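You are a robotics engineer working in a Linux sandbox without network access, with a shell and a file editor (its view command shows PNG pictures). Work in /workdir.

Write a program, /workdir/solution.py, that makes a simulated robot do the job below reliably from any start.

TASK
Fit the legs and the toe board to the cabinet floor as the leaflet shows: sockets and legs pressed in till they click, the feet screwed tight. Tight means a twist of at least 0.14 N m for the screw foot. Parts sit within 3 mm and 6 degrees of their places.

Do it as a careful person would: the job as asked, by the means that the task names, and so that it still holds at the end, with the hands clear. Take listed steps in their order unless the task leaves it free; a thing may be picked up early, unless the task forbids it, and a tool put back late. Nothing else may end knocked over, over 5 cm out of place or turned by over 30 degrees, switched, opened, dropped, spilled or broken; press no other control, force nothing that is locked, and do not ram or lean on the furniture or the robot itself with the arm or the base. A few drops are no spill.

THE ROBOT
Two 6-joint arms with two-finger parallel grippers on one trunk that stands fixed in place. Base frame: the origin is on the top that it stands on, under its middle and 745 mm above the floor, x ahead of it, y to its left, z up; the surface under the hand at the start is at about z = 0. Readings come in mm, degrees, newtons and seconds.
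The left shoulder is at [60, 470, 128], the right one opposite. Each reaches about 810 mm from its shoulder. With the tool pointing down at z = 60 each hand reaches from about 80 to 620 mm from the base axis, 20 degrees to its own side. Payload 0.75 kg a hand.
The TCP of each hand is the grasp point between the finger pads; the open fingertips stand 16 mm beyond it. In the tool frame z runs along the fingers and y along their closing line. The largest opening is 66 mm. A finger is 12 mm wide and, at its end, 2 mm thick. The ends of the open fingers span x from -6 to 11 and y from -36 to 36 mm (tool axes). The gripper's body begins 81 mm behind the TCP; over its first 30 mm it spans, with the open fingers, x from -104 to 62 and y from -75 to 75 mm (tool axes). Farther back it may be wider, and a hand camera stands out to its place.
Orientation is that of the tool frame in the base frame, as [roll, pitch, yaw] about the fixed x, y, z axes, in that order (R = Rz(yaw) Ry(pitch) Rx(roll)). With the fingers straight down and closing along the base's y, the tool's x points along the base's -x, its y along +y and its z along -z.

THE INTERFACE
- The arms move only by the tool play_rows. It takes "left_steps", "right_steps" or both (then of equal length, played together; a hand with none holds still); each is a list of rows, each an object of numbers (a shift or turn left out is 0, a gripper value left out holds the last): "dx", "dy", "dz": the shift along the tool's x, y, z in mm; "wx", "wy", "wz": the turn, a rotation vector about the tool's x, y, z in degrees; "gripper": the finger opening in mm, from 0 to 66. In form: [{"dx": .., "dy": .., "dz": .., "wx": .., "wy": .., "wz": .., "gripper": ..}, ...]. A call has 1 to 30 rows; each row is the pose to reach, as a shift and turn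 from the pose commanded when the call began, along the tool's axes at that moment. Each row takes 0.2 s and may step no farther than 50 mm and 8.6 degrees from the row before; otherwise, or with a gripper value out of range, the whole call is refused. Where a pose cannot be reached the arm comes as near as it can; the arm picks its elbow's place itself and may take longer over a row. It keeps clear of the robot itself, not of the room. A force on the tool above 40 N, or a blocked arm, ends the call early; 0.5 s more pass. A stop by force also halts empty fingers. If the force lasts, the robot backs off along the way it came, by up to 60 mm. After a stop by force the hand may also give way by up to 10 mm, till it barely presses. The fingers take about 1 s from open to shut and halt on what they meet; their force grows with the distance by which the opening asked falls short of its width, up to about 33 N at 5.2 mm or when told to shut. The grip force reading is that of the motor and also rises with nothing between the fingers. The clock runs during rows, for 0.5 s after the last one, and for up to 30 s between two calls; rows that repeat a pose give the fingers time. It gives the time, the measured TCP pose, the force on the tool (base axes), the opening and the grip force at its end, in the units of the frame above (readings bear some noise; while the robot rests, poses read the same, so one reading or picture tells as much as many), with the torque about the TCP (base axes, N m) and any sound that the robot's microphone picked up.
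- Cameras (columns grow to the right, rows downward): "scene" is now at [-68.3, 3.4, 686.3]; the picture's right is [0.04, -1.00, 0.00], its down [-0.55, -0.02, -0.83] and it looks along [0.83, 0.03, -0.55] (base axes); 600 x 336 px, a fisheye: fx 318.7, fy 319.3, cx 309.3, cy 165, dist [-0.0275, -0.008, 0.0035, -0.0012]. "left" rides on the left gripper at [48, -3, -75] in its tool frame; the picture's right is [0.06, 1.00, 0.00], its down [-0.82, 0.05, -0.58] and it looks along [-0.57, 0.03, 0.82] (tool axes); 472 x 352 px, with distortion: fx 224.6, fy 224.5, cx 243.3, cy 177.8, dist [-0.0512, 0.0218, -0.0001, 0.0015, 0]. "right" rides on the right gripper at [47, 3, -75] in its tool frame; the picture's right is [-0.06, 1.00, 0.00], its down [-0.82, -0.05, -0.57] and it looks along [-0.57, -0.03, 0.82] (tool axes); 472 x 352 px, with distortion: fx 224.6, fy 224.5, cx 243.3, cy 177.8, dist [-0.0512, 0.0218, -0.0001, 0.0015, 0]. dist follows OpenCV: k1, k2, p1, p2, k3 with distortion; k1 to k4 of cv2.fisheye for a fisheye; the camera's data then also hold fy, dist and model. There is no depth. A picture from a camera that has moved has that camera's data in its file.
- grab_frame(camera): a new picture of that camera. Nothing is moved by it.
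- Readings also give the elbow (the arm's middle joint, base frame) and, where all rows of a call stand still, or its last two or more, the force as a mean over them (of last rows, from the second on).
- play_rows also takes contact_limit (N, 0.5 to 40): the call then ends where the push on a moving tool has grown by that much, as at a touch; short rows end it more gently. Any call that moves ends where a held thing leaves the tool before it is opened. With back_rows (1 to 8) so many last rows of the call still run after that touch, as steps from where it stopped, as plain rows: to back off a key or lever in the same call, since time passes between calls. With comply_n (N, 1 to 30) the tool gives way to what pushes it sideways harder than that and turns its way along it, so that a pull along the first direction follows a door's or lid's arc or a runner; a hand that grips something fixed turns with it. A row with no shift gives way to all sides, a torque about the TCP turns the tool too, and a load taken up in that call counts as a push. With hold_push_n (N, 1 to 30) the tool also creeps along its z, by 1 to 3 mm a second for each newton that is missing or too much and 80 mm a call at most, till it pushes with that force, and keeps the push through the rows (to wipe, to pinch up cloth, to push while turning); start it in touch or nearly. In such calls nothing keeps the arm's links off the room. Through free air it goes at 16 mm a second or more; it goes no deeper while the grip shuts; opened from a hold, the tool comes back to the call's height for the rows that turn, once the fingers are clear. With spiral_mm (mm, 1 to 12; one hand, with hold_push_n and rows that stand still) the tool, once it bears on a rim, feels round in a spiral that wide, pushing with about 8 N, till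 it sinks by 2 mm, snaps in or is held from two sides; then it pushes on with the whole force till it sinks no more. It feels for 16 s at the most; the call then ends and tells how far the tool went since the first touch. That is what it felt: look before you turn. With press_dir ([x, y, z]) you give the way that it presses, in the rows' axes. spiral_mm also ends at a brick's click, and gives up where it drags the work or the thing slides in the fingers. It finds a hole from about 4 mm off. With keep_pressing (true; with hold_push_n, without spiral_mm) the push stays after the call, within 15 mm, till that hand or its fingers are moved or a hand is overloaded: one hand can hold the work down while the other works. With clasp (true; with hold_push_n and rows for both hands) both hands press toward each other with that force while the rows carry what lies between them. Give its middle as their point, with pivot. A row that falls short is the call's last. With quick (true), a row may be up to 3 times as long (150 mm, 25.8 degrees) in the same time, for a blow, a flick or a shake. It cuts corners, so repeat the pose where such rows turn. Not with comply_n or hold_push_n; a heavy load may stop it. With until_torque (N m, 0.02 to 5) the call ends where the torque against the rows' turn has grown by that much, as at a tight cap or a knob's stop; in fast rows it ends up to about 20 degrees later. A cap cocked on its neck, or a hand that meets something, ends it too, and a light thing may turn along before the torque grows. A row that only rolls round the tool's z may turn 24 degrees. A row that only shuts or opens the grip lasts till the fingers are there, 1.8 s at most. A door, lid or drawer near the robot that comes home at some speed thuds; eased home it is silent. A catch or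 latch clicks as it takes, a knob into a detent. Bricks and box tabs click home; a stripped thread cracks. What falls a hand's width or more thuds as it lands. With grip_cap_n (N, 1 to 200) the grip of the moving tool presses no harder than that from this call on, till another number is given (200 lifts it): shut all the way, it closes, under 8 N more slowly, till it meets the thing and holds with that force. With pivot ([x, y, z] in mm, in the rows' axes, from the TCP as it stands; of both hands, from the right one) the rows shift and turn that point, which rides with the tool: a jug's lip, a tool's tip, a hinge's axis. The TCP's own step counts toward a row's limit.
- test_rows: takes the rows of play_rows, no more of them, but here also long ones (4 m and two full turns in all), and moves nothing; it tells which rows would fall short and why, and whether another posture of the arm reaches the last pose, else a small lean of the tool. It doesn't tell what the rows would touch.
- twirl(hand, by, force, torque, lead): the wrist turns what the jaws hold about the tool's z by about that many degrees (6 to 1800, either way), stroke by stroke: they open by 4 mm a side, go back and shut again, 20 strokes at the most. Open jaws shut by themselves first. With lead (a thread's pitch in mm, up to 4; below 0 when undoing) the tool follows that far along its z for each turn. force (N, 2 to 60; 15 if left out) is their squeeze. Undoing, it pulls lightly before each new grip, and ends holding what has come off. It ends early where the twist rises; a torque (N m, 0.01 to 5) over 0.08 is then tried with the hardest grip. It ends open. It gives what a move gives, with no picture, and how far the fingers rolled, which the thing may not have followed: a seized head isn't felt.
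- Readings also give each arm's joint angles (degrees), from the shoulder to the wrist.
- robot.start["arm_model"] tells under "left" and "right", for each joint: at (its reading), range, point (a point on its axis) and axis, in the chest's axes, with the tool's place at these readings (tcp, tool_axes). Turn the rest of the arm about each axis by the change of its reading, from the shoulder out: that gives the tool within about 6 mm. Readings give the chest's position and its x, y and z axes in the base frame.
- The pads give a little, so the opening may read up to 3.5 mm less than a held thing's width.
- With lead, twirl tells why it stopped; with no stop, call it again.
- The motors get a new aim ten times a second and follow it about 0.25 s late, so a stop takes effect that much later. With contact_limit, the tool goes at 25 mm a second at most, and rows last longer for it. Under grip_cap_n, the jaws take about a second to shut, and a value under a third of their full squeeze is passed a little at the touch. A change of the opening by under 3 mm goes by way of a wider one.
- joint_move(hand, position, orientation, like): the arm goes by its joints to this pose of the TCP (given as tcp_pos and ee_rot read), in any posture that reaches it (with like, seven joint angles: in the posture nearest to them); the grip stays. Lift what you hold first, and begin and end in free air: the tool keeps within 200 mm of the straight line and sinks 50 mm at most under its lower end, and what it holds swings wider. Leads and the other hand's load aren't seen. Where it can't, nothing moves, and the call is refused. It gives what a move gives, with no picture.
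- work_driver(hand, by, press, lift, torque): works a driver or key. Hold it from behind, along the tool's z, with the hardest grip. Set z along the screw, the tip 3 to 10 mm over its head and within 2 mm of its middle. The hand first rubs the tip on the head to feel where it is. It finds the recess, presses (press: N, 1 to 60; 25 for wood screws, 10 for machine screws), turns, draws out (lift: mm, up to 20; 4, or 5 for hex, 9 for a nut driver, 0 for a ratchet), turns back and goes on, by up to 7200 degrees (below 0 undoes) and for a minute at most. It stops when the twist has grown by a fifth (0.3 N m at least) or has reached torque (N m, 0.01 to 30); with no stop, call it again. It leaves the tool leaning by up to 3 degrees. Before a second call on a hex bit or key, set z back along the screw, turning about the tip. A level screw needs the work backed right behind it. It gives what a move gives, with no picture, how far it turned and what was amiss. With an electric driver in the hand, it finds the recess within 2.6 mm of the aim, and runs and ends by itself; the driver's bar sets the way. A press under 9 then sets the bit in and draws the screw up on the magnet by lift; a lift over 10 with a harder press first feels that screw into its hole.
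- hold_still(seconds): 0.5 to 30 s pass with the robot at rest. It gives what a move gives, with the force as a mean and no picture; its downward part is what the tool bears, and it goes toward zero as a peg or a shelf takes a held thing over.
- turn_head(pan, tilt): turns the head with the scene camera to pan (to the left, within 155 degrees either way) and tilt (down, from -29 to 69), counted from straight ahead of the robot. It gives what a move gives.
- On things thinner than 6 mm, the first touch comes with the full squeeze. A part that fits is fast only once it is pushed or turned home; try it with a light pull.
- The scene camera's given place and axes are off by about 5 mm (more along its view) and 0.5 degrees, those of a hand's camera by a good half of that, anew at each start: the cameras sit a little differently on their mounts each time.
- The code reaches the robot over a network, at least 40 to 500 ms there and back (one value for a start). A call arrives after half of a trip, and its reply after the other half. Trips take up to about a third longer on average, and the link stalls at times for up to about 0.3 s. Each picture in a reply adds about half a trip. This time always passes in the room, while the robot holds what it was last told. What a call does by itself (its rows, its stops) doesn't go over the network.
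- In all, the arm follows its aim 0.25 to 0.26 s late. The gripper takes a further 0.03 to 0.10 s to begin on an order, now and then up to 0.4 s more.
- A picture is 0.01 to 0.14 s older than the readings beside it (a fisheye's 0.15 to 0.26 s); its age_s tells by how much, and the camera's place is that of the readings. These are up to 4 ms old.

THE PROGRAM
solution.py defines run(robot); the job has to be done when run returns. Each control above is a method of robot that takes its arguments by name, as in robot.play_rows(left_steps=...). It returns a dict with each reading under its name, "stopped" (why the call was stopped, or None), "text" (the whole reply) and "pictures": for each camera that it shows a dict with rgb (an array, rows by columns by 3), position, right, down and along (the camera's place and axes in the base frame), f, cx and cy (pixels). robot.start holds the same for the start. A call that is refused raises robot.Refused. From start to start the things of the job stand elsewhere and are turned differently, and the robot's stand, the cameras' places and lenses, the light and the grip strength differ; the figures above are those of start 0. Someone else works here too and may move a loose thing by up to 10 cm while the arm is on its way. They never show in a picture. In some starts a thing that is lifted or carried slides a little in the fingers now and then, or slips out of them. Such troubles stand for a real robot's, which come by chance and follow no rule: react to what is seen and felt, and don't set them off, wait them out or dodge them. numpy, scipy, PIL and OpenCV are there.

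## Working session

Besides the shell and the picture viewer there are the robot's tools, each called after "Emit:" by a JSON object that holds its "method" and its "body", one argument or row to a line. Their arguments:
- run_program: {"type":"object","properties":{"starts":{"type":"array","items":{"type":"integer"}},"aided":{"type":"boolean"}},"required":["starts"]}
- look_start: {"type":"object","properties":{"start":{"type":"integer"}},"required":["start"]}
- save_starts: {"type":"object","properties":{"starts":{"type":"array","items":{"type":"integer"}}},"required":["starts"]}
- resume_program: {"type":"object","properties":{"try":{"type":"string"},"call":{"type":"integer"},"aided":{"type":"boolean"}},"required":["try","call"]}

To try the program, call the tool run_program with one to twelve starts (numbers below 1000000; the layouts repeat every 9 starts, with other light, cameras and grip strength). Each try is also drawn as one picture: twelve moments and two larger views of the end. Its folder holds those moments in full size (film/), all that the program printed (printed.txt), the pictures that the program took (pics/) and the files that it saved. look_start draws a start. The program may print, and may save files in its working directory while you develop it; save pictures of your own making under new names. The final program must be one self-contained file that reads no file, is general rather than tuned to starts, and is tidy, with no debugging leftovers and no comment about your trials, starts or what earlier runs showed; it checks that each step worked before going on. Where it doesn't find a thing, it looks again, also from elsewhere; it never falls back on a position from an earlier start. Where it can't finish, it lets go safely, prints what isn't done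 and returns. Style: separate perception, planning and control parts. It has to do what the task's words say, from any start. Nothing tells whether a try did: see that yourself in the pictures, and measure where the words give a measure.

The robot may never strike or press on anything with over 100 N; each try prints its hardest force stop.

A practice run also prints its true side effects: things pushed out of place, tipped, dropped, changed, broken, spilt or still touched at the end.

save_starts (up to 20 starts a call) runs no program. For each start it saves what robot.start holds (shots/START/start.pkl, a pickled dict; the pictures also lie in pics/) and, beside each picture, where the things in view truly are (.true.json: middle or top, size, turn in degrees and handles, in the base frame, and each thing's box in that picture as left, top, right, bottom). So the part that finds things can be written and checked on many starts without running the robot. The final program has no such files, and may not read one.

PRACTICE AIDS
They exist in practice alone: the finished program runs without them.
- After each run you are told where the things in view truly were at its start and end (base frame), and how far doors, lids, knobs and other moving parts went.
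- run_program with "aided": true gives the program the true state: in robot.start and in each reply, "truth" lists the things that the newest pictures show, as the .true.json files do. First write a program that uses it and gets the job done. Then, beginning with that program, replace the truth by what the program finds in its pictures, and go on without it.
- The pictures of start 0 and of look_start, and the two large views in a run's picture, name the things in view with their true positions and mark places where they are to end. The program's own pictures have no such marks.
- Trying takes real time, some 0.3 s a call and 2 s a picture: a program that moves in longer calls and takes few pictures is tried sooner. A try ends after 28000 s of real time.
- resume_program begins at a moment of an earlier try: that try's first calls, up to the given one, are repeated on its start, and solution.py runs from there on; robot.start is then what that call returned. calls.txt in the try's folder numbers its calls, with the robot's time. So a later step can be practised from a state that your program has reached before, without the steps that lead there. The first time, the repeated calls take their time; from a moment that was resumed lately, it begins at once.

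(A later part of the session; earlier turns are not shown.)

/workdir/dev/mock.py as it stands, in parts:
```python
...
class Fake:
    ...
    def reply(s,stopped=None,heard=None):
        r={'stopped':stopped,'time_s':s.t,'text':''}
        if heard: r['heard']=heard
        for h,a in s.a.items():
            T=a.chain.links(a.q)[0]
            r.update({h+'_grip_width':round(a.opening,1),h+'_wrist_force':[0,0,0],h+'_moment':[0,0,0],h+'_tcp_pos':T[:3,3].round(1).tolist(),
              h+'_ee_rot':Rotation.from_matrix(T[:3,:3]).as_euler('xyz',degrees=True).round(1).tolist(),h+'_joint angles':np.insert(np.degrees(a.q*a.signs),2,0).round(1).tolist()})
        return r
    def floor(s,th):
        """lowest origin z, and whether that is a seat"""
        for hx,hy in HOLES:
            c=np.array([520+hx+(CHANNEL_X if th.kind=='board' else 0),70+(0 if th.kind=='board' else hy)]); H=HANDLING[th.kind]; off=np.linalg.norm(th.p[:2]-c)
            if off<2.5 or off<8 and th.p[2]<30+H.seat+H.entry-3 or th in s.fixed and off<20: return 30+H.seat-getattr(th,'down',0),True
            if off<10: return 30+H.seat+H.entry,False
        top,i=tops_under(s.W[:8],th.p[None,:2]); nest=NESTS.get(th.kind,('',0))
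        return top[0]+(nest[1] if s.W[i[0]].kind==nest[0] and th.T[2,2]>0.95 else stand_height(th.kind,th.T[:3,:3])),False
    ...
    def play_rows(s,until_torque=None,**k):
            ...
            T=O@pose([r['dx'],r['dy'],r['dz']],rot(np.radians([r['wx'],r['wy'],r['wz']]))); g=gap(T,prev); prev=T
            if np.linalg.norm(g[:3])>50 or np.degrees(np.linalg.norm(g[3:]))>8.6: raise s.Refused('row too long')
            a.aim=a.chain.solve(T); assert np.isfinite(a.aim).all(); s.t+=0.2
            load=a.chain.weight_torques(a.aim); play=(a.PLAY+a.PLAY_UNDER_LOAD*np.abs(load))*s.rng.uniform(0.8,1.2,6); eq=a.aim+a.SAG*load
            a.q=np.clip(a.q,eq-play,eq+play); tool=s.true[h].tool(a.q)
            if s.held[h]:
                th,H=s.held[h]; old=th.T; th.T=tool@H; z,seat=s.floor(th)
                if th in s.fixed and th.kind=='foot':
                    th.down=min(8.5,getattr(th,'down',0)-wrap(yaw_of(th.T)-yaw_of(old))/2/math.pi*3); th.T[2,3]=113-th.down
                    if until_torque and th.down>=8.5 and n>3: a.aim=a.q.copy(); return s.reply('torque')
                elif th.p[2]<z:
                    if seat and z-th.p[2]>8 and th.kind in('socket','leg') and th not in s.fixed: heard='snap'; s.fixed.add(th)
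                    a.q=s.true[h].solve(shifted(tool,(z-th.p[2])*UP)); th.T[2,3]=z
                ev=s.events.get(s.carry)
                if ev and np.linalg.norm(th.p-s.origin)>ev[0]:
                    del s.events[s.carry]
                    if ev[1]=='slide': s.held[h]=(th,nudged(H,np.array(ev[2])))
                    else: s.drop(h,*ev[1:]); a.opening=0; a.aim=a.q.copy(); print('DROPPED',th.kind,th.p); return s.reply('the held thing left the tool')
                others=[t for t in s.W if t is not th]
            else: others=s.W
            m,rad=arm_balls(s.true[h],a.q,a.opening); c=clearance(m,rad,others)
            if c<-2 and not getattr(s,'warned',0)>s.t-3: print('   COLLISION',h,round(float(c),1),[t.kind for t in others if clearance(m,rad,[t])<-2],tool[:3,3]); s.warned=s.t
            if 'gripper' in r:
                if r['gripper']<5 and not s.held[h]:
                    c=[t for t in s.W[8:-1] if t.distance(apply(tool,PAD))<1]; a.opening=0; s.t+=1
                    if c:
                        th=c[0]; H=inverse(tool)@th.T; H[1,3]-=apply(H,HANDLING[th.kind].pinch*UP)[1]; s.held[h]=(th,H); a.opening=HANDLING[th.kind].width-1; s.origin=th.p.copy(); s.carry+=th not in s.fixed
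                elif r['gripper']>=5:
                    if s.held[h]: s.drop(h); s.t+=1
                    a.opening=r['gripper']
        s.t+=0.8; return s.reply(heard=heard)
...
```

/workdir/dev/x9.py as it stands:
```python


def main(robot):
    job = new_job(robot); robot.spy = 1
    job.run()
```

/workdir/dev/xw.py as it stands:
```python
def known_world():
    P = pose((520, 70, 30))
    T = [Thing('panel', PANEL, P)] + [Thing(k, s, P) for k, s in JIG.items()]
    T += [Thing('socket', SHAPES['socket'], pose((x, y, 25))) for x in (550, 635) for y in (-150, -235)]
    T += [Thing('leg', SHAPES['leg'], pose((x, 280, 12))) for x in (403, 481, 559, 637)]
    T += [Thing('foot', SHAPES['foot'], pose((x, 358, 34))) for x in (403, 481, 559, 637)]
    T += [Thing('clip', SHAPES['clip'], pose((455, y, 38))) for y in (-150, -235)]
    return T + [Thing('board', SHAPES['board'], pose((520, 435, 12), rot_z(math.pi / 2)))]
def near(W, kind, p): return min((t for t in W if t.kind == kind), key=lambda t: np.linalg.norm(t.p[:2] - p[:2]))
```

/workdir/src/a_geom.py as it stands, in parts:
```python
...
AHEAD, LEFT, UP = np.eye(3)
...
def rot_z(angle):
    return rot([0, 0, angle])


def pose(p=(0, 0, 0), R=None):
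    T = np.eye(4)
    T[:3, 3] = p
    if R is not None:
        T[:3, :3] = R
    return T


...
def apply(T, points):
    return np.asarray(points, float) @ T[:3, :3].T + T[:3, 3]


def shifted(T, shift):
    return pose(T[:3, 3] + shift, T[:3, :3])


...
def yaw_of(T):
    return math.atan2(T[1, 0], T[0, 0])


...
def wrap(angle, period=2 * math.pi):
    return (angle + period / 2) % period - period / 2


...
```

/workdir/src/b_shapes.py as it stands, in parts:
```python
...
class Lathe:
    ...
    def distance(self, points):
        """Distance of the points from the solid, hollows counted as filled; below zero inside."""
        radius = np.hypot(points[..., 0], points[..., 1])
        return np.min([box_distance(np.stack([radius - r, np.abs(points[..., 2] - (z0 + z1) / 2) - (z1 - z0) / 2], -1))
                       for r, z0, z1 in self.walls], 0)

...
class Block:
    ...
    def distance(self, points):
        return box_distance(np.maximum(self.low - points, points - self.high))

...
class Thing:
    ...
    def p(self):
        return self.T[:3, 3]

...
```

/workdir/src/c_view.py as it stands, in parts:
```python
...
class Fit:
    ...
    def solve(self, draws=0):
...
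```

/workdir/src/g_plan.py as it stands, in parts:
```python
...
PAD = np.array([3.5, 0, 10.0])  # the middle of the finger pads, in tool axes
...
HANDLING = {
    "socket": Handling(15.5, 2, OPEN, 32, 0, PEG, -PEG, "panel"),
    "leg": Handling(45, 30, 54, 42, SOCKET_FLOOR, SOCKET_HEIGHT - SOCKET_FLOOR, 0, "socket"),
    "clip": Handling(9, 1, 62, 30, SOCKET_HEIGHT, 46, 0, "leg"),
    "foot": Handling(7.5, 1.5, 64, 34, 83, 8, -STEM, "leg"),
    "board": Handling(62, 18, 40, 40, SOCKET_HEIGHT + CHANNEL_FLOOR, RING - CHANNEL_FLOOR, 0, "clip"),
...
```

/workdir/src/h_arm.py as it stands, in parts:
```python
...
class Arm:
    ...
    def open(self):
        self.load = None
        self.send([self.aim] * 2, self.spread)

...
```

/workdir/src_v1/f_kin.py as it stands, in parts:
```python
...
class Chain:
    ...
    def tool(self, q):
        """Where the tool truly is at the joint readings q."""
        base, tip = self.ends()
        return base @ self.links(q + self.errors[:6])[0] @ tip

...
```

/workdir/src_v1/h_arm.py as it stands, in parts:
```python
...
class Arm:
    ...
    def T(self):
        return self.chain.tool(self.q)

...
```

```bash
cd /workdir/dev; python3 - <<'EOF'
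s=open('mock.py').read()
s=s.replace("H[1,3]-=apply(H,HANDLING[th.kind].pinch*UP)[1]; s.held[h]=(th,H); a.opening=HANDLING[th.kind].width-1;",
 "ys=np.linspace(-33,33,67); ins=ys[th.distance(apply(tool,PAD+ys[:,None]*LEFT))<0.5]; H[1,3]-=ins.mean(); s.held[h]=(th,H); a.opening=np.ptp(ins)-1;")
s=s.replace("""a.q=s.true[h].solve(shifted(tool,(z-th.p[2])*UP)); th.T[2,3]=z
""","""a.q=s.true[h].solve(shifted(tool,(z-th.p[2])*UP)); th.T[2,3]=z
                if seat and th.kind!='board' and th.p[2]<30+HANDLING[th.kind].seat+HANDLING[th.kind].entry-3:
                    d=np.r_[s.c-th.p[:2],0]; d*=max(0,1-0.7/np.linalg.norm(d)); th.T=shifted(th.T,d); a.q=s.true[h].solve(shifted(s.true[h].tool(a.q),d))
                    if th.kind=='foot' and abs(yaw_of(th.T)-yaw_of(old))>0.01 and getattr(th,'down',0)>=8.5:
                        for c in s.W:
                            if c.kind=='clip' and np.linalg.norm(c.p[:2]-th.p[:2])<5: c.T=c.T@pose(R=rot_z(-0.04))
""")
s=s.replace("H=HANDLING[th.kind]; off=","H=HANDLING[th.kind]; s.c=c; off=")
s=s.replace("if until_torque and th.down>=8.5 and n>3: a.aim=a.q.copy(); return s.reply('torque')","if until_torque and th.down>=8.5 and n>3: a.aim=a.q.copy(); return s.reply('the torque grew')")
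s=s.replace("th.down=min(8.5,getattr(th,'down',0)-wrap(yaw_of(th.T)-yaw_of(old))/2/math.pi*3)","th.down=min(8.5,getattr(th,'down',0)-wrap(yaw_of(th.T)-yaw_of(old))/2/math.pi*2.83)")
open('mock.py','w').write(s)
EOF
export OMP_NUM_THREADS=1 OPENBLAS_NUM_THREADS=1; time (python3 mock.py /workdir/dev/x9.py 6 > /tmp/m6.txt 2>&1 & python3 mock.py /workdir/dev/x9.py 8 > /tmp/m8.txt 2>&1; wait); grep -v "settle>\|bear>\|look>\|resync\|stroke>\|take_hold>\|> ok" /tmp/m6.txt | cut -c1-170 | tail -150; grep "!!\|trouble\|COLL\|cpu\|done\|END" /tmp/m8.txt
```

```text
 413   844  screw foot [474.9 -35.3 113.1] lean [ 0.1 -0.2]
   COLLISION right -2.8 ['clip'] [468.11 -49.64  78.77]
   COLLISION right -2.6 ['clip'] [474.73 -37.87  61.82]
   COLLISION right -3.1 ['clip'] [463.02 -49.84  63.26]
   COLLISION right -4.3 ['clip'] [474.86 -38.09  61.97]
 474   996 tighten ==== foot 2
 474   996  fit ==== foot 2
 474   996   take_hold left cost 1.2 foot [481. 358.  34.] lean [-0. -0.] tilt 24 daz 26
 482  1014   put_in [605. 175. 113.] tilt 24 daz -1
 491  1029  screw foot [605.  175.1 113.1] lean [-0.   0.1]
   COLLISION left -5.1 ['leg'] [589.49 183.12  66.59]
 564  1205 tighten ==== foot 0
 564  1205  fit ==== foot 0
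 564  1205   take_hold left cost 1.2 foot [403.  357.9  34. ] lean [-0. -0.] tilt 18 daz 39
 571  1219   put_in [475. 175. 113.] tilt 18 daz -4
 580  1234  screw foot [475.  175.1 113. ] lean [0.1 0.2]
 631  1367 fit ==== board 0
 631  1367  align ==== clip 0
 631  1367   regard clip [475.5 174.8  55.9] lean [-0.1  0.1] yaw 0.3
 634  1371      second opinion clip [475.4 175.   55.6] lean [-0.1 -0.3] yaw -18.0 0.91 est-true [ 0.2 -0.1 -0.3] true [460.0, 180.0, 49.0] y-18 t0
 634  1371   regard> clip [475.4 175.   55.6] lean [-0.1 -0.3] yaw -18.0 0.91 est-true [ 0.2 -0.1 -0.3] true [460.0, 180.0, 49.0] y-18 t0
 634  1371   reseat clip [475.4 175.   55.6] lean [-0.1 -0.3] yaw -18.0
 634  1371    take_hold left cost 1.3 clip [475.4 175.   55.6] lean [-0.1 -0.3] yaw -18.0 tilt 12 daz -2
   COLLISION left -2.0 ['clip'] [475.94 174.39  76.84]
   COLLISION left -2.2 ['clip'] [475.98 174.8   76.58]
 645  1392      second opinion clip [475.3 174.9  55.8] lean [ 0.  -0.1] yaw -18.2 0.88 est-true [ 0.1 -0.1 -0.2] true [460.0, 180.0, 49.0] y-18 t0
 645  1392   regard clip [475.3 174.9  55.8] lean [ 0.  -0.1] yaw -18.2
 647  1396   regard> clip [475.2 174.8  55.9] lean [-0.  -0.2] yaw -18.0 0.93 est-true [-0.  -0.2 -0.1] true [460.0, 180.0, 49.0] y-18 t0
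 647  1396   reseat clip [475.2 174.8  55.9] lean [-0.  -0.2] yaw -18.0
 647  1396    take_hold left cost 1.3 clip [475.2 174.8  55.9] lean [-0.  -0.2] yaw -18.0 tilt 12 daz -12
   COLLISION left -2.1 ['clip'] [475.93 173.88  76.69]
 658  1415      second opinion clip [475.2 175.   56.1] lean [ 0.  -0.1] yaw -18.0 0.90 est-true [-0.  -0.1  0.1] true [460.0, 180.0, 49.0] y-18 t0
 658  1415   regard clip [475.2 175.   56.1] lean [ 0.  -0.1] yaw -18.0
 660  1419   regard> clip [475.2 175.   55.8] lean [-0.1 -0.3] yaw -17.9 0.91 est-true [-0.  -0.1 -0.2] true [460.0, 180.0, 49.0] y-18 t0
 660  1419   reseat clip [475.2 175.   55.8] lean [-0.1 -0.3] yaw -17.9
 660  1419    take_hold left cost 1.3 clip [475.2 175.   55.8] lean [-0.1 -0.3] yaw -17.9 tilt 12 daz -12
   COLLISION left -2.1 ['clip'] [475.91 174.73  75.52]
 671  1437      second opinion clip [475.3 174.7  55.2] lean [0.3 0.3] yaw -18.3 0.90 est-true [ 0.1 -0.3 -0.7] true [460.0, 180.0, 49.0] y-18 t0
 671  1437   regard clip [475.3 174.7  55.2] lean [0.3 0.3] yaw -18.3
 673  1441   regard> clip [475.2 174.7  55.8] lean [ 0.1 -0.1] yaw -18.1 0.91 est-true [ 0.  -0.3 -0.2] true [460.0, 180.0, 49.0] y-18 t0
 673  1441  !! align Trouble the clip is 0.4 mm and 18.1 degrees off its place
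trouble: the clip is 0.4 mm and 18.1 degrees off its place
 673  1441 free_hand left None w 66.0
 678  1449 glance> easel [(array([177.1, 187.2,  -0. ]), np.float64(0.95))] missing {}
 678  1449 find> []
 678  1449 fit ==== board 0
 678  1449  align ==== clip 0
 678  1449   regard clip [475.2 174.7  55.8] lean [ 0.1 -0.1] yaw -18.1
 680  1454   regard> clip [475.4 174.8  55.7] lean [-0.2 -0.3] yaw -17.9 0.91 est-true [ 0.2 -0.3 -0.3] true [460.0, 180.0, 49.0] y-18 t0
 680  1454   reseat clip [475.4 174.8  55.7] lean [-0.2 -0.3] yaw -17.9
 680  1454    take_hold left cost 1.3 clip [475.4 174.8  55.7] lean [-0.2 -0.3] yaw -17.9 tilt 12 daz -12
 691  1474      second opinion clip [475.3 174.9  55.7] lean [0.2 0.3] yaw -18.2 0.89 est-true [ 0.1 -0.2 -0.3] true [460.0, 180.0, 49.0] y-18 t0
 691  1474   regard clip [475.3 174.9  55.7] lean [0.2 0.3] yaw -18.2
 693  1478   regard> clip [475.2 174.8  56. ] lean [0. 0.] yaw -18.1 0.92 est-true [-0.  -0.2  0. ] true [460.0, 180.0, 49.0] y-18 t0
 693  1478   reseat clip [475.2 174.8  56. ] lean [0. 0.] yaw -18.1
 693  1478    take_hold left cost 1.3 clip [475.2 174.8  56. ] lean [0. 0.] yaw -18.1 tilt 12 daz -12
 704  1497      second opinion clip [475.2 175.   56. ] lean [0.1 0. ] yaw -18.2 0.91 est-true [-0. -0. -0.] true [460.0, 180.0, 49.0] y-18 t0
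 704  1497   regard clip [475.2 175.   56. ] lean [0.1 0. ] yaw -18.2
 706  1504   regard> clip [475.  175.   56.1] lean [0.2 0.2] yaw -18.2 0.92 est-true [-0.2 -0.   0.1] true [460.0, 180.0, 49.0] y-18 t0
 706  1504   reseat clip [475.  175.   56.1] lean [0.2 0.2] yaw -18.2
 706  1504    take_hold left cost 1.3 clip [475.  175.   56.1] lean [0.2 0.2] yaw -18.2 tilt 12 daz -2
 717  1523      second opinion clip [475.2 174.9  56. ] lean [-0.1  0. ] yaw -18.3 0.89 est-true [ 0.  -0.1 -0. ] true [460.0, 180.0, 49.0] y-18 t0
 717  1523   regard clip [475.2 174.9  56. ] lean [-0.1  0. ] yaw -18.3
 719  1527   regard> clip [475.1 175.   56.2] lean [-0.1 -0.1] yaw -18.0 0.91 est-true [-0.1 -0.1  0.1] true [460.0, 180.0, 49.0] y-18 t0
 719  1527  !! align Trouble the clip is 0.2 mm and 18.0 degrees off its place
trouble: the clip is 0.2 mm and 18.0 degrees off its place
 719  1527 free_hand left None w 66.0
 724  1534 glance> easel [(array([177.2, 187.2,   0. ]), np.float64(0.95))] missing {}
 724  1534 find> []
 724  1534 fit ==== board 0
 724  1534  align ==== clip 0
 724  1534   regard clip [475.1 175.   56.2] lean [-0.1 -0.1] yaw -18.0
 726  1539   regard> clip [475.2 174.9  56.1] lean [-0.2 -0.1] yaw -18.3 0.90 est-true [ 0.  -0.   0.1] true [460.0, 180.0, 49.0] y-18 t0
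 726  1539   reseat clip [475.2 174.9  56.1] lean [-0.2 -0.1] yaw -18.3
 726  1539    take_hold left cost 1.3 clip [475.2 174.9  56.1] lean [-0.2 -0.1] yaw -18.3 tilt 12 daz -12
 737  1558      second opinion clip [475.2 175.1  56. ] lean [ 0.  -0.3] yaw -18.0 0.91 est-true [ 0.  0. -0.] true [460.0, 180.0, 49.0] y-18 t0
 737  1558   regard clip [475.2 175.1  56. ] lean [ 0.  -0.3] yaw -18.0
 739  1562   regard> clip [475.2 174.8  55.9] lean [-0.1 -0.1] yaw -18.3 0.93 est-true [ 0.1 -0.2 -0.1] true [460.0, 180.0, 49.0] y-18 t0
 739  1562   reseat clip [475.2 174.8  55.9] lean [-0.1 -0.1] yaw -18.3
 739  1562    take_hold left cost 1.3 clip [475.2 174.8  55.9] lean [-0.1 -0.1] yaw -18.3 tilt 12 daz -12
   COLLISION left -2.1 ['clip'] [475.68 174.13  77.8 ]
   COLLISION left -2.1 ['clip'] [475.93 174.3   77.91]
 749  1579      second opinion clip [475.2 174.8  55.8] lean [0.1 0.4] yaw -18.2 0.90 est-true [ 0.  -0.2 -0.2] true [460.0, 180.0, 49.0] y-18 t0
 749  1579   regard clip [475.2 174.8  55.8] lean [0.1 0.4] yaw -18.2
 751  1583   regard> clip [475.2 174.8  56. ] lean [-0.1  0.2] yaw -18.3 0.92 est-true [ 0.  -0.2 -0. ] true [460.0, 180.0, 49.0] y-18 t0
 751  1583   reseat clip [475.2 174.8  56. ] lean [-0.1  0.2] yaw -18.3
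 751  1583    take_hold left cost 1.3 clip [475.2 174.8  56. ] lean [-0.1  0.2] yaw -18.3 tilt 12 daz -12
   COLLISION left -2.0 ['clip'] [475.84 174.3   76.49]
 762  1602      second opinion clip [475.3 174.9  55.7] lean [0.2 0.1] yaw -18.2 0.90 est-true [ 0.  -0.1 -0.2] true [460.0, 180.0, 49.0] y-18 t0
 762  1602   regard clip [475.3 174.9  55.7] lean [0.2 0.1] yaw -18.2
 764  1606   regard> clip [475.2 174.8  55.8] lean [ 0.1 -0.1] yaw -18.0 0.93 est-true [ 0.  -0.2 -0.2] true [460.0, 180.0, 49.0] y-18 t0
 764  1606  !! align Trouble the clip is 0.3 mm and 18.0 degrees off its place
trouble: the clip is 0.3 mm and 18.0 degrees off its place
 764  1606 free_hand left None w 66.0
 769  1614 glance> easel [(array([177.1, 187.3,  -0. ]), np.float64(0.95))] missing {}
 769  1614 find> []
 769  1614 fit ==== board 0
 769  1614  align ==== clip 0
 769  1614   regard clip [475.2 174.8  55.8] lean [ 0.1 -0.1] yaw -18.0
 771  1618   regard> clip [475.3 174.8  55.9] lean [-0.1 -0. ] yaw -18.3 0.90 est-true [ 0.1 -0.2 -0.1] true [460.0, 180.0, 49.0] y-18 t0
 771  1618   reseat clip [475.3 174.8  55.9] lean [-0.1 -0. ] yaw -18.3
 771  1618    take_hold left cost 1.3 clip [475.3 174.8  55.9] lean [-0.1 -0. ] yaw -18.3 tilt 12 daz -12
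 782  1637      second opinion clip [475.1 175.   56.2] lean [ 0.  -0.2] yaw -17.9 0.91 est-true [-0.1 -0.   0.2] true [460.0, 180.0, 49.0] y-18 t0
 782  1637   regard clip [475.1 175.   56.2] lean [ 0.  -0.2] yaw -17.9
 784  1641   regard> clip [475.3 175.   55.9] lean [-0.1 -0.2] yaw -18.1 0.91 est-true [ 0.  -0.  -0.1] true [460.0, 180.0, 49.0] y-18 t0
 784  1641   reseat clip [475.3 175.   55.9] lean [-0.1 -0.2] yaw -18.1
 784  1641    take_hold left cost 1.3 clip [475.3 175.   55.9] lean [-0.1 -0.2] yaw -18.1 tilt 12 daz -2
 795  1660      second opinion clip [475.2 174.9  56.1] lean [0.2 0.2] yaw -18.2 0.89 est-true [-0.1 -0.1  0.2] true [460.0, 180.0, 49.0] y-18 t0
 795  1660   regard clip [475.2 174.9  56.1] lean [0.2 0.2] yaw -18.2
 797  1664   regard> clip [475.2 174.9  55.9] lean [ 0.1 -0.2] yaw -18.0 0.92 est-true [-0.  -0.1 -0.1] true [460.0, 180.0, 49.0] y-18 t0
 797  1664   reseat clip [475.2 174.9  55.9] lean [ 0.1 -0.2] yaw -18.0
 797  1664    take_hold left cost 1.3 clip [475.2 174.9  55.9] lean [ 0.1 -0.2] yaw -18.0 tilt 12 daz -12
 808  1683      second opinion clip [475.2 174.9  56. ] lean [ 0.1 -0. ] yaw -18.3 0.91 est-true [-0. -0.  0.] true [460.0, 180.0, 49.0] y-18 t0
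 808  1683   regard clip [475.2 174.9  56. ] lean [ 0.1 -0. ] yaw -18.3
 810  1687   regard> clip [475.2 175.   55.9] lean [-0.1 -0.3] yaw -17.9 0.91 est-true [ 0.  -0.1 -0.1] true [460.0, 180.0, 49.0] y-18 t0
 810  1687  !! align Trouble the clip is 0.3 mm and 17.9 degrees off its place
trouble: the clip is 0.3 mm and 17.9 degrees off its place
 810  1687 free_hand left None w 66.0
 815  1695 glance> easel [(array([177.1, 187.2,  -0. ]), np.float64(0.95))] missing {}
 815  1695 find> []
 815  1695 fit ==== board 0
 815  1695  align ==== clip 0
 815  1695   regard clip [475.2 175.   55.9] lean [-0.1 -0.3] yaw -17.9
 817  1699   regard> clip [475.2 174.9  56. ] lean [-0.1 -0.1] yaw -18.3 0.90 est-true [ 0. -0.  0.] true [460.0, 180.0, 49.0] y-18 t0
 817  1699   reseat clip [475.2 174.9  56. ] lean [-0.1 -0.1] yaw -18.3
 817  1699    take_hold left cost 1.3 clip [475.2 174.9  56. ] lean [-0.1 -0.1] yaw -18.3 tilt 12 daz -12
 828  1718      second opinion clip [475.3 174.9  55.6] lean [0.1 0.1] yaw -18.2 0.90 est-true [ 0.  -0.1 -0.4] true [460.0, 180.0, 49.0] y-18 t0
 828  1718   regard clip [475.3 174.9  55.6] lean [0.1 0.1] yaw -18.2
 830  1722   regard> clip [475.2 174.8  55.7] lean [ 0.1 -0. ] yaw -18.1 0.91 est-true [ 0.  -0.3 -0.3] true [460.0, 180.0, 49.0] y-18 t0
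 830  1722   reseat clip [475.2 174.8  55.7] lean [ 0.1 -0. ] yaw -18.1
 830  1722    take_hold left cost 1.3 clip [475.2 174.8  55.7] lean [ 0.1 -0. ] yaw -18.1 tilt 12 daz -12
 841  1743      second opinion clip [475.3 174.9  55.7] lean [0.1 0.3] yaw -18.2 0.90 est-true [ 0.  -0.1 -0.2] true [460.0, 180.0, 49.0] y-18 t0
 841  1743   regard clip [475.3 174.9  55.7] lean [0.1 0.3] yaw -18.2
 843  1747   regard> clip [475.1 174.9  56.1] lean [0.  0.1] yaw -18.2 0.91 est-true [-0.1 -0.1  0.1] true [460.0, 180.0, 49.0] y-18 t0
 843  1747   reseat clip [475.1 174.9  56.1] lean [0.  0.1] yaw -18.2
 843  1747    take_hold left cost 1.3 clip [475.1 174.9  56.1] lean [0.  0.1] yaw -18.2 tilt 12 daz -12
 855  1768      second opinion clip [475.3 175.   56. ] lean [-0.1 -0.1] yaw -18.0 0.89 est-true [ 0.1 -0.1  0. ] true [460.0, 180.0, 49.0] y-18 t0
 855  1768   regard clip [475.3 175.   56. ] lean [-0.1 -0.1] yaw -18.0
 857  1772   regard> clip [475.2 174.8  55.9] lean [-0.1 -0.1] yaw -18.0 0.91 est-true [-0.  -0.2 -0.1] true [460.0, 180.0, 49.0] y-18 t0
 857  1772  !! align Trouble the clip is 0.3 mm and 18.0 degrees off its place
trouble: the clip is 0.3 mm and 18.0 degrees off its place
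 857  1772 free_hand left None w 66.0
not done: fit the board
not done: align the foot at the far right
not done: align the foot at the near right
not done: align the foot at the far left
not done: align the foot at the near left
not done: align the board
cpu 101 time 1777.600000000131 calls 859
END [('so', 604, -35, 30), ('so', 475, -36, 30), ('so', 605, 175, 30), ('so', 475, 175, 30), ('le', 475, 175, 34), ('le', 604, 175, 34), ('le', 475, -36, 34), ('le', 605,
   COLLISION right -3.1 ['leg'] [589.29 -47.27  64.15]
   COLLISION right -8.5 ['leg'] [592.35 -40.81  47.05]
   COLLISION right -3.4 ['panel'] [598.6  -42.04  41.77]
   COLLISION right -3.0 ['panel'] [598.18 -42.18  42.2 ]
   COLLISION right -2.0 ['clip'] [467.49 -49.87  79.83]
   COLLISION right -2.4 ['clip'] [467.62 -49.7   79.5 ]
   COLLISION right -2.3 ['clip'] [475.15 -38.09  64.16]
   COLLISION right -2.9 ['clip'] [464.32 -50.27  63.56]
   COLLISION right -3.4 ['clip'] [475.19 -38.07  63.01]
 628  1371  !! align Trouble the clip is 0.8 mm and 18.2 degrees off its place
trouble: the clip is 0.8 mm and 18.2 degrees off its place
   COLLISION left -2.1 ['clip'] [477.2  173.43  76.96]
   COLLISION left -2.4 ['clip'] [477.37 174.38  77.26]
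   COLLISION left -2.4 ['clip'] [477.56 174.41  77.17]
   COLLISION left -2.1 ['clip'] [477.25 173.44  76.92]
   COLLISION left -2.3 ['clip'] [477.61 174.31  77.02]
   COLLISION left -2.2 ['clip'] [478.01 174.41  76.96]
 672  1458  !! align Trouble the clip is 0.6 mm and 18.7 degrees off its place
trouble: the clip is 0.6 mm and 18.7 degrees off its place
   COLLISION left -2.3 ['clip'] [477.05 173.37  77.2 ]
   COLLISION left -2.1 ['clip'] [477.5  174.09  77.19]
   COLLISION left -2.4 ['clip'] [477.82 174.38  77.17]
 717  1541  !! align Trouble the clip is 0.8 mm and 18.5 degrees off its place
trouble: the clip is 0.8 mm and 18.5 degrees off its place
   COLLISION left -2.1 ['clip'] [477.11 173.83  76.84]
 762  1624  !! align Trouble the clip is 0.8 mm and 18.4 degrees off its place
trouble: the clip is 0.8 mm and 18.4 degrees off its place
   COLLISION left -2.0 ['clip'] [477.45 173.18  77.4 ]
   COLLISION left -2.3 ['clip'] [477.73 174.21  77.39]
   COLLISION left -2.3 ['clip'] [478.17 174.2   77.4 ]
 807  1710  !! align Trouble the clip is 0.8 mm and 18.6 degrees off its place
trouble: the clip is 0.8 mm and 18.6 degrees off its place
not done: fit the board
not done: align the foot at the far right
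not done: align the foot at the near right
not done: align the foot at the far left
not done: align the foot at the near left
not done: align the board
cpu 91 time 1716.0000000001296 calls 809
END [('so', 605, -35, 30), ('so', 475, -36, 30), ('so', 604, 175, 30), ('so', 474, 175, 30), ('le', 605, -36, 34), ('le', 475, -34, 34), ('le', 604, 175, 34), ('le', 474, 175, 34), ('fo', 604, 175, 105), ('fo', 474, 175, 105), ('fo', 604, -35, 105), ('fo', 475, -35, 105), ('cl', 476, 175, 56), ('cl', 475, -35, 56), ('bo', 520, 435, 12)]
real	1m42.413s
user	3m10.400s
sys	0m2.737s
```

```bash
cd /workdir; ls; ls src dev; wc -l src/*.py; cat mk.sh
```

```text
dev
m.png
m2.png
mk.sh
pics
runs
shots
solution.py
src
src_v1
start0
tools_montage.py
dev:
P.json
ba.py
base.py
cam.py
e1.py
e2.py
err.pkl
fing.py
harness.py
kin.py
lib.py
mock.py
model.py
mont.py
plot.py
replay.py
t1.py
t10.py
t11.py
t12.py
t13.py
t14.py
t15.py
t16.py
t2.py
t20.py
t21.py
t22.py
t23.py
t24.py
t25.py
t3.py
t30.py
t31.py
t32.py
t33.py
t34.py
t35.py
t36.py
t37.py
t38.py
t4.py
t5.py
t6.py
t7.py
t8.py
t9.py
trace.py
v1.py
v2.py
v3.py
views.pkl
views2.pkl
x1.py
x2.py
x3.py
x4.py
x5.py
x6.py
x7.py
x8.py
x9.py
xlib.py
xw.py

src:
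a_geom.py
b_shapes.py
c_view.py
d_kit.py
e_search.py
f_kin.py
g_plan.py
h_arm.py
i_skills.py
j_job.py
    95 src/a_geom.py
   184 src/b_shapes.py
   229 src/c_view.py
    96 src/d_kit.py
   240 src/e_search.py
   117 src/f_kin.py
   377 src/g_plan.py
   202 src/h_arm.py
   429 src/i_skills.py
   104 src/j_job.py
  2073 total
#!/bin/sh
# usage: mk.sh extra files...
cd /workdir && cat src/*.py dev/harness.py dev/trace.py "$@" > solution.py && python3 -c "import ast;ast.parse(open('/workdir/solution.py').read())"
```

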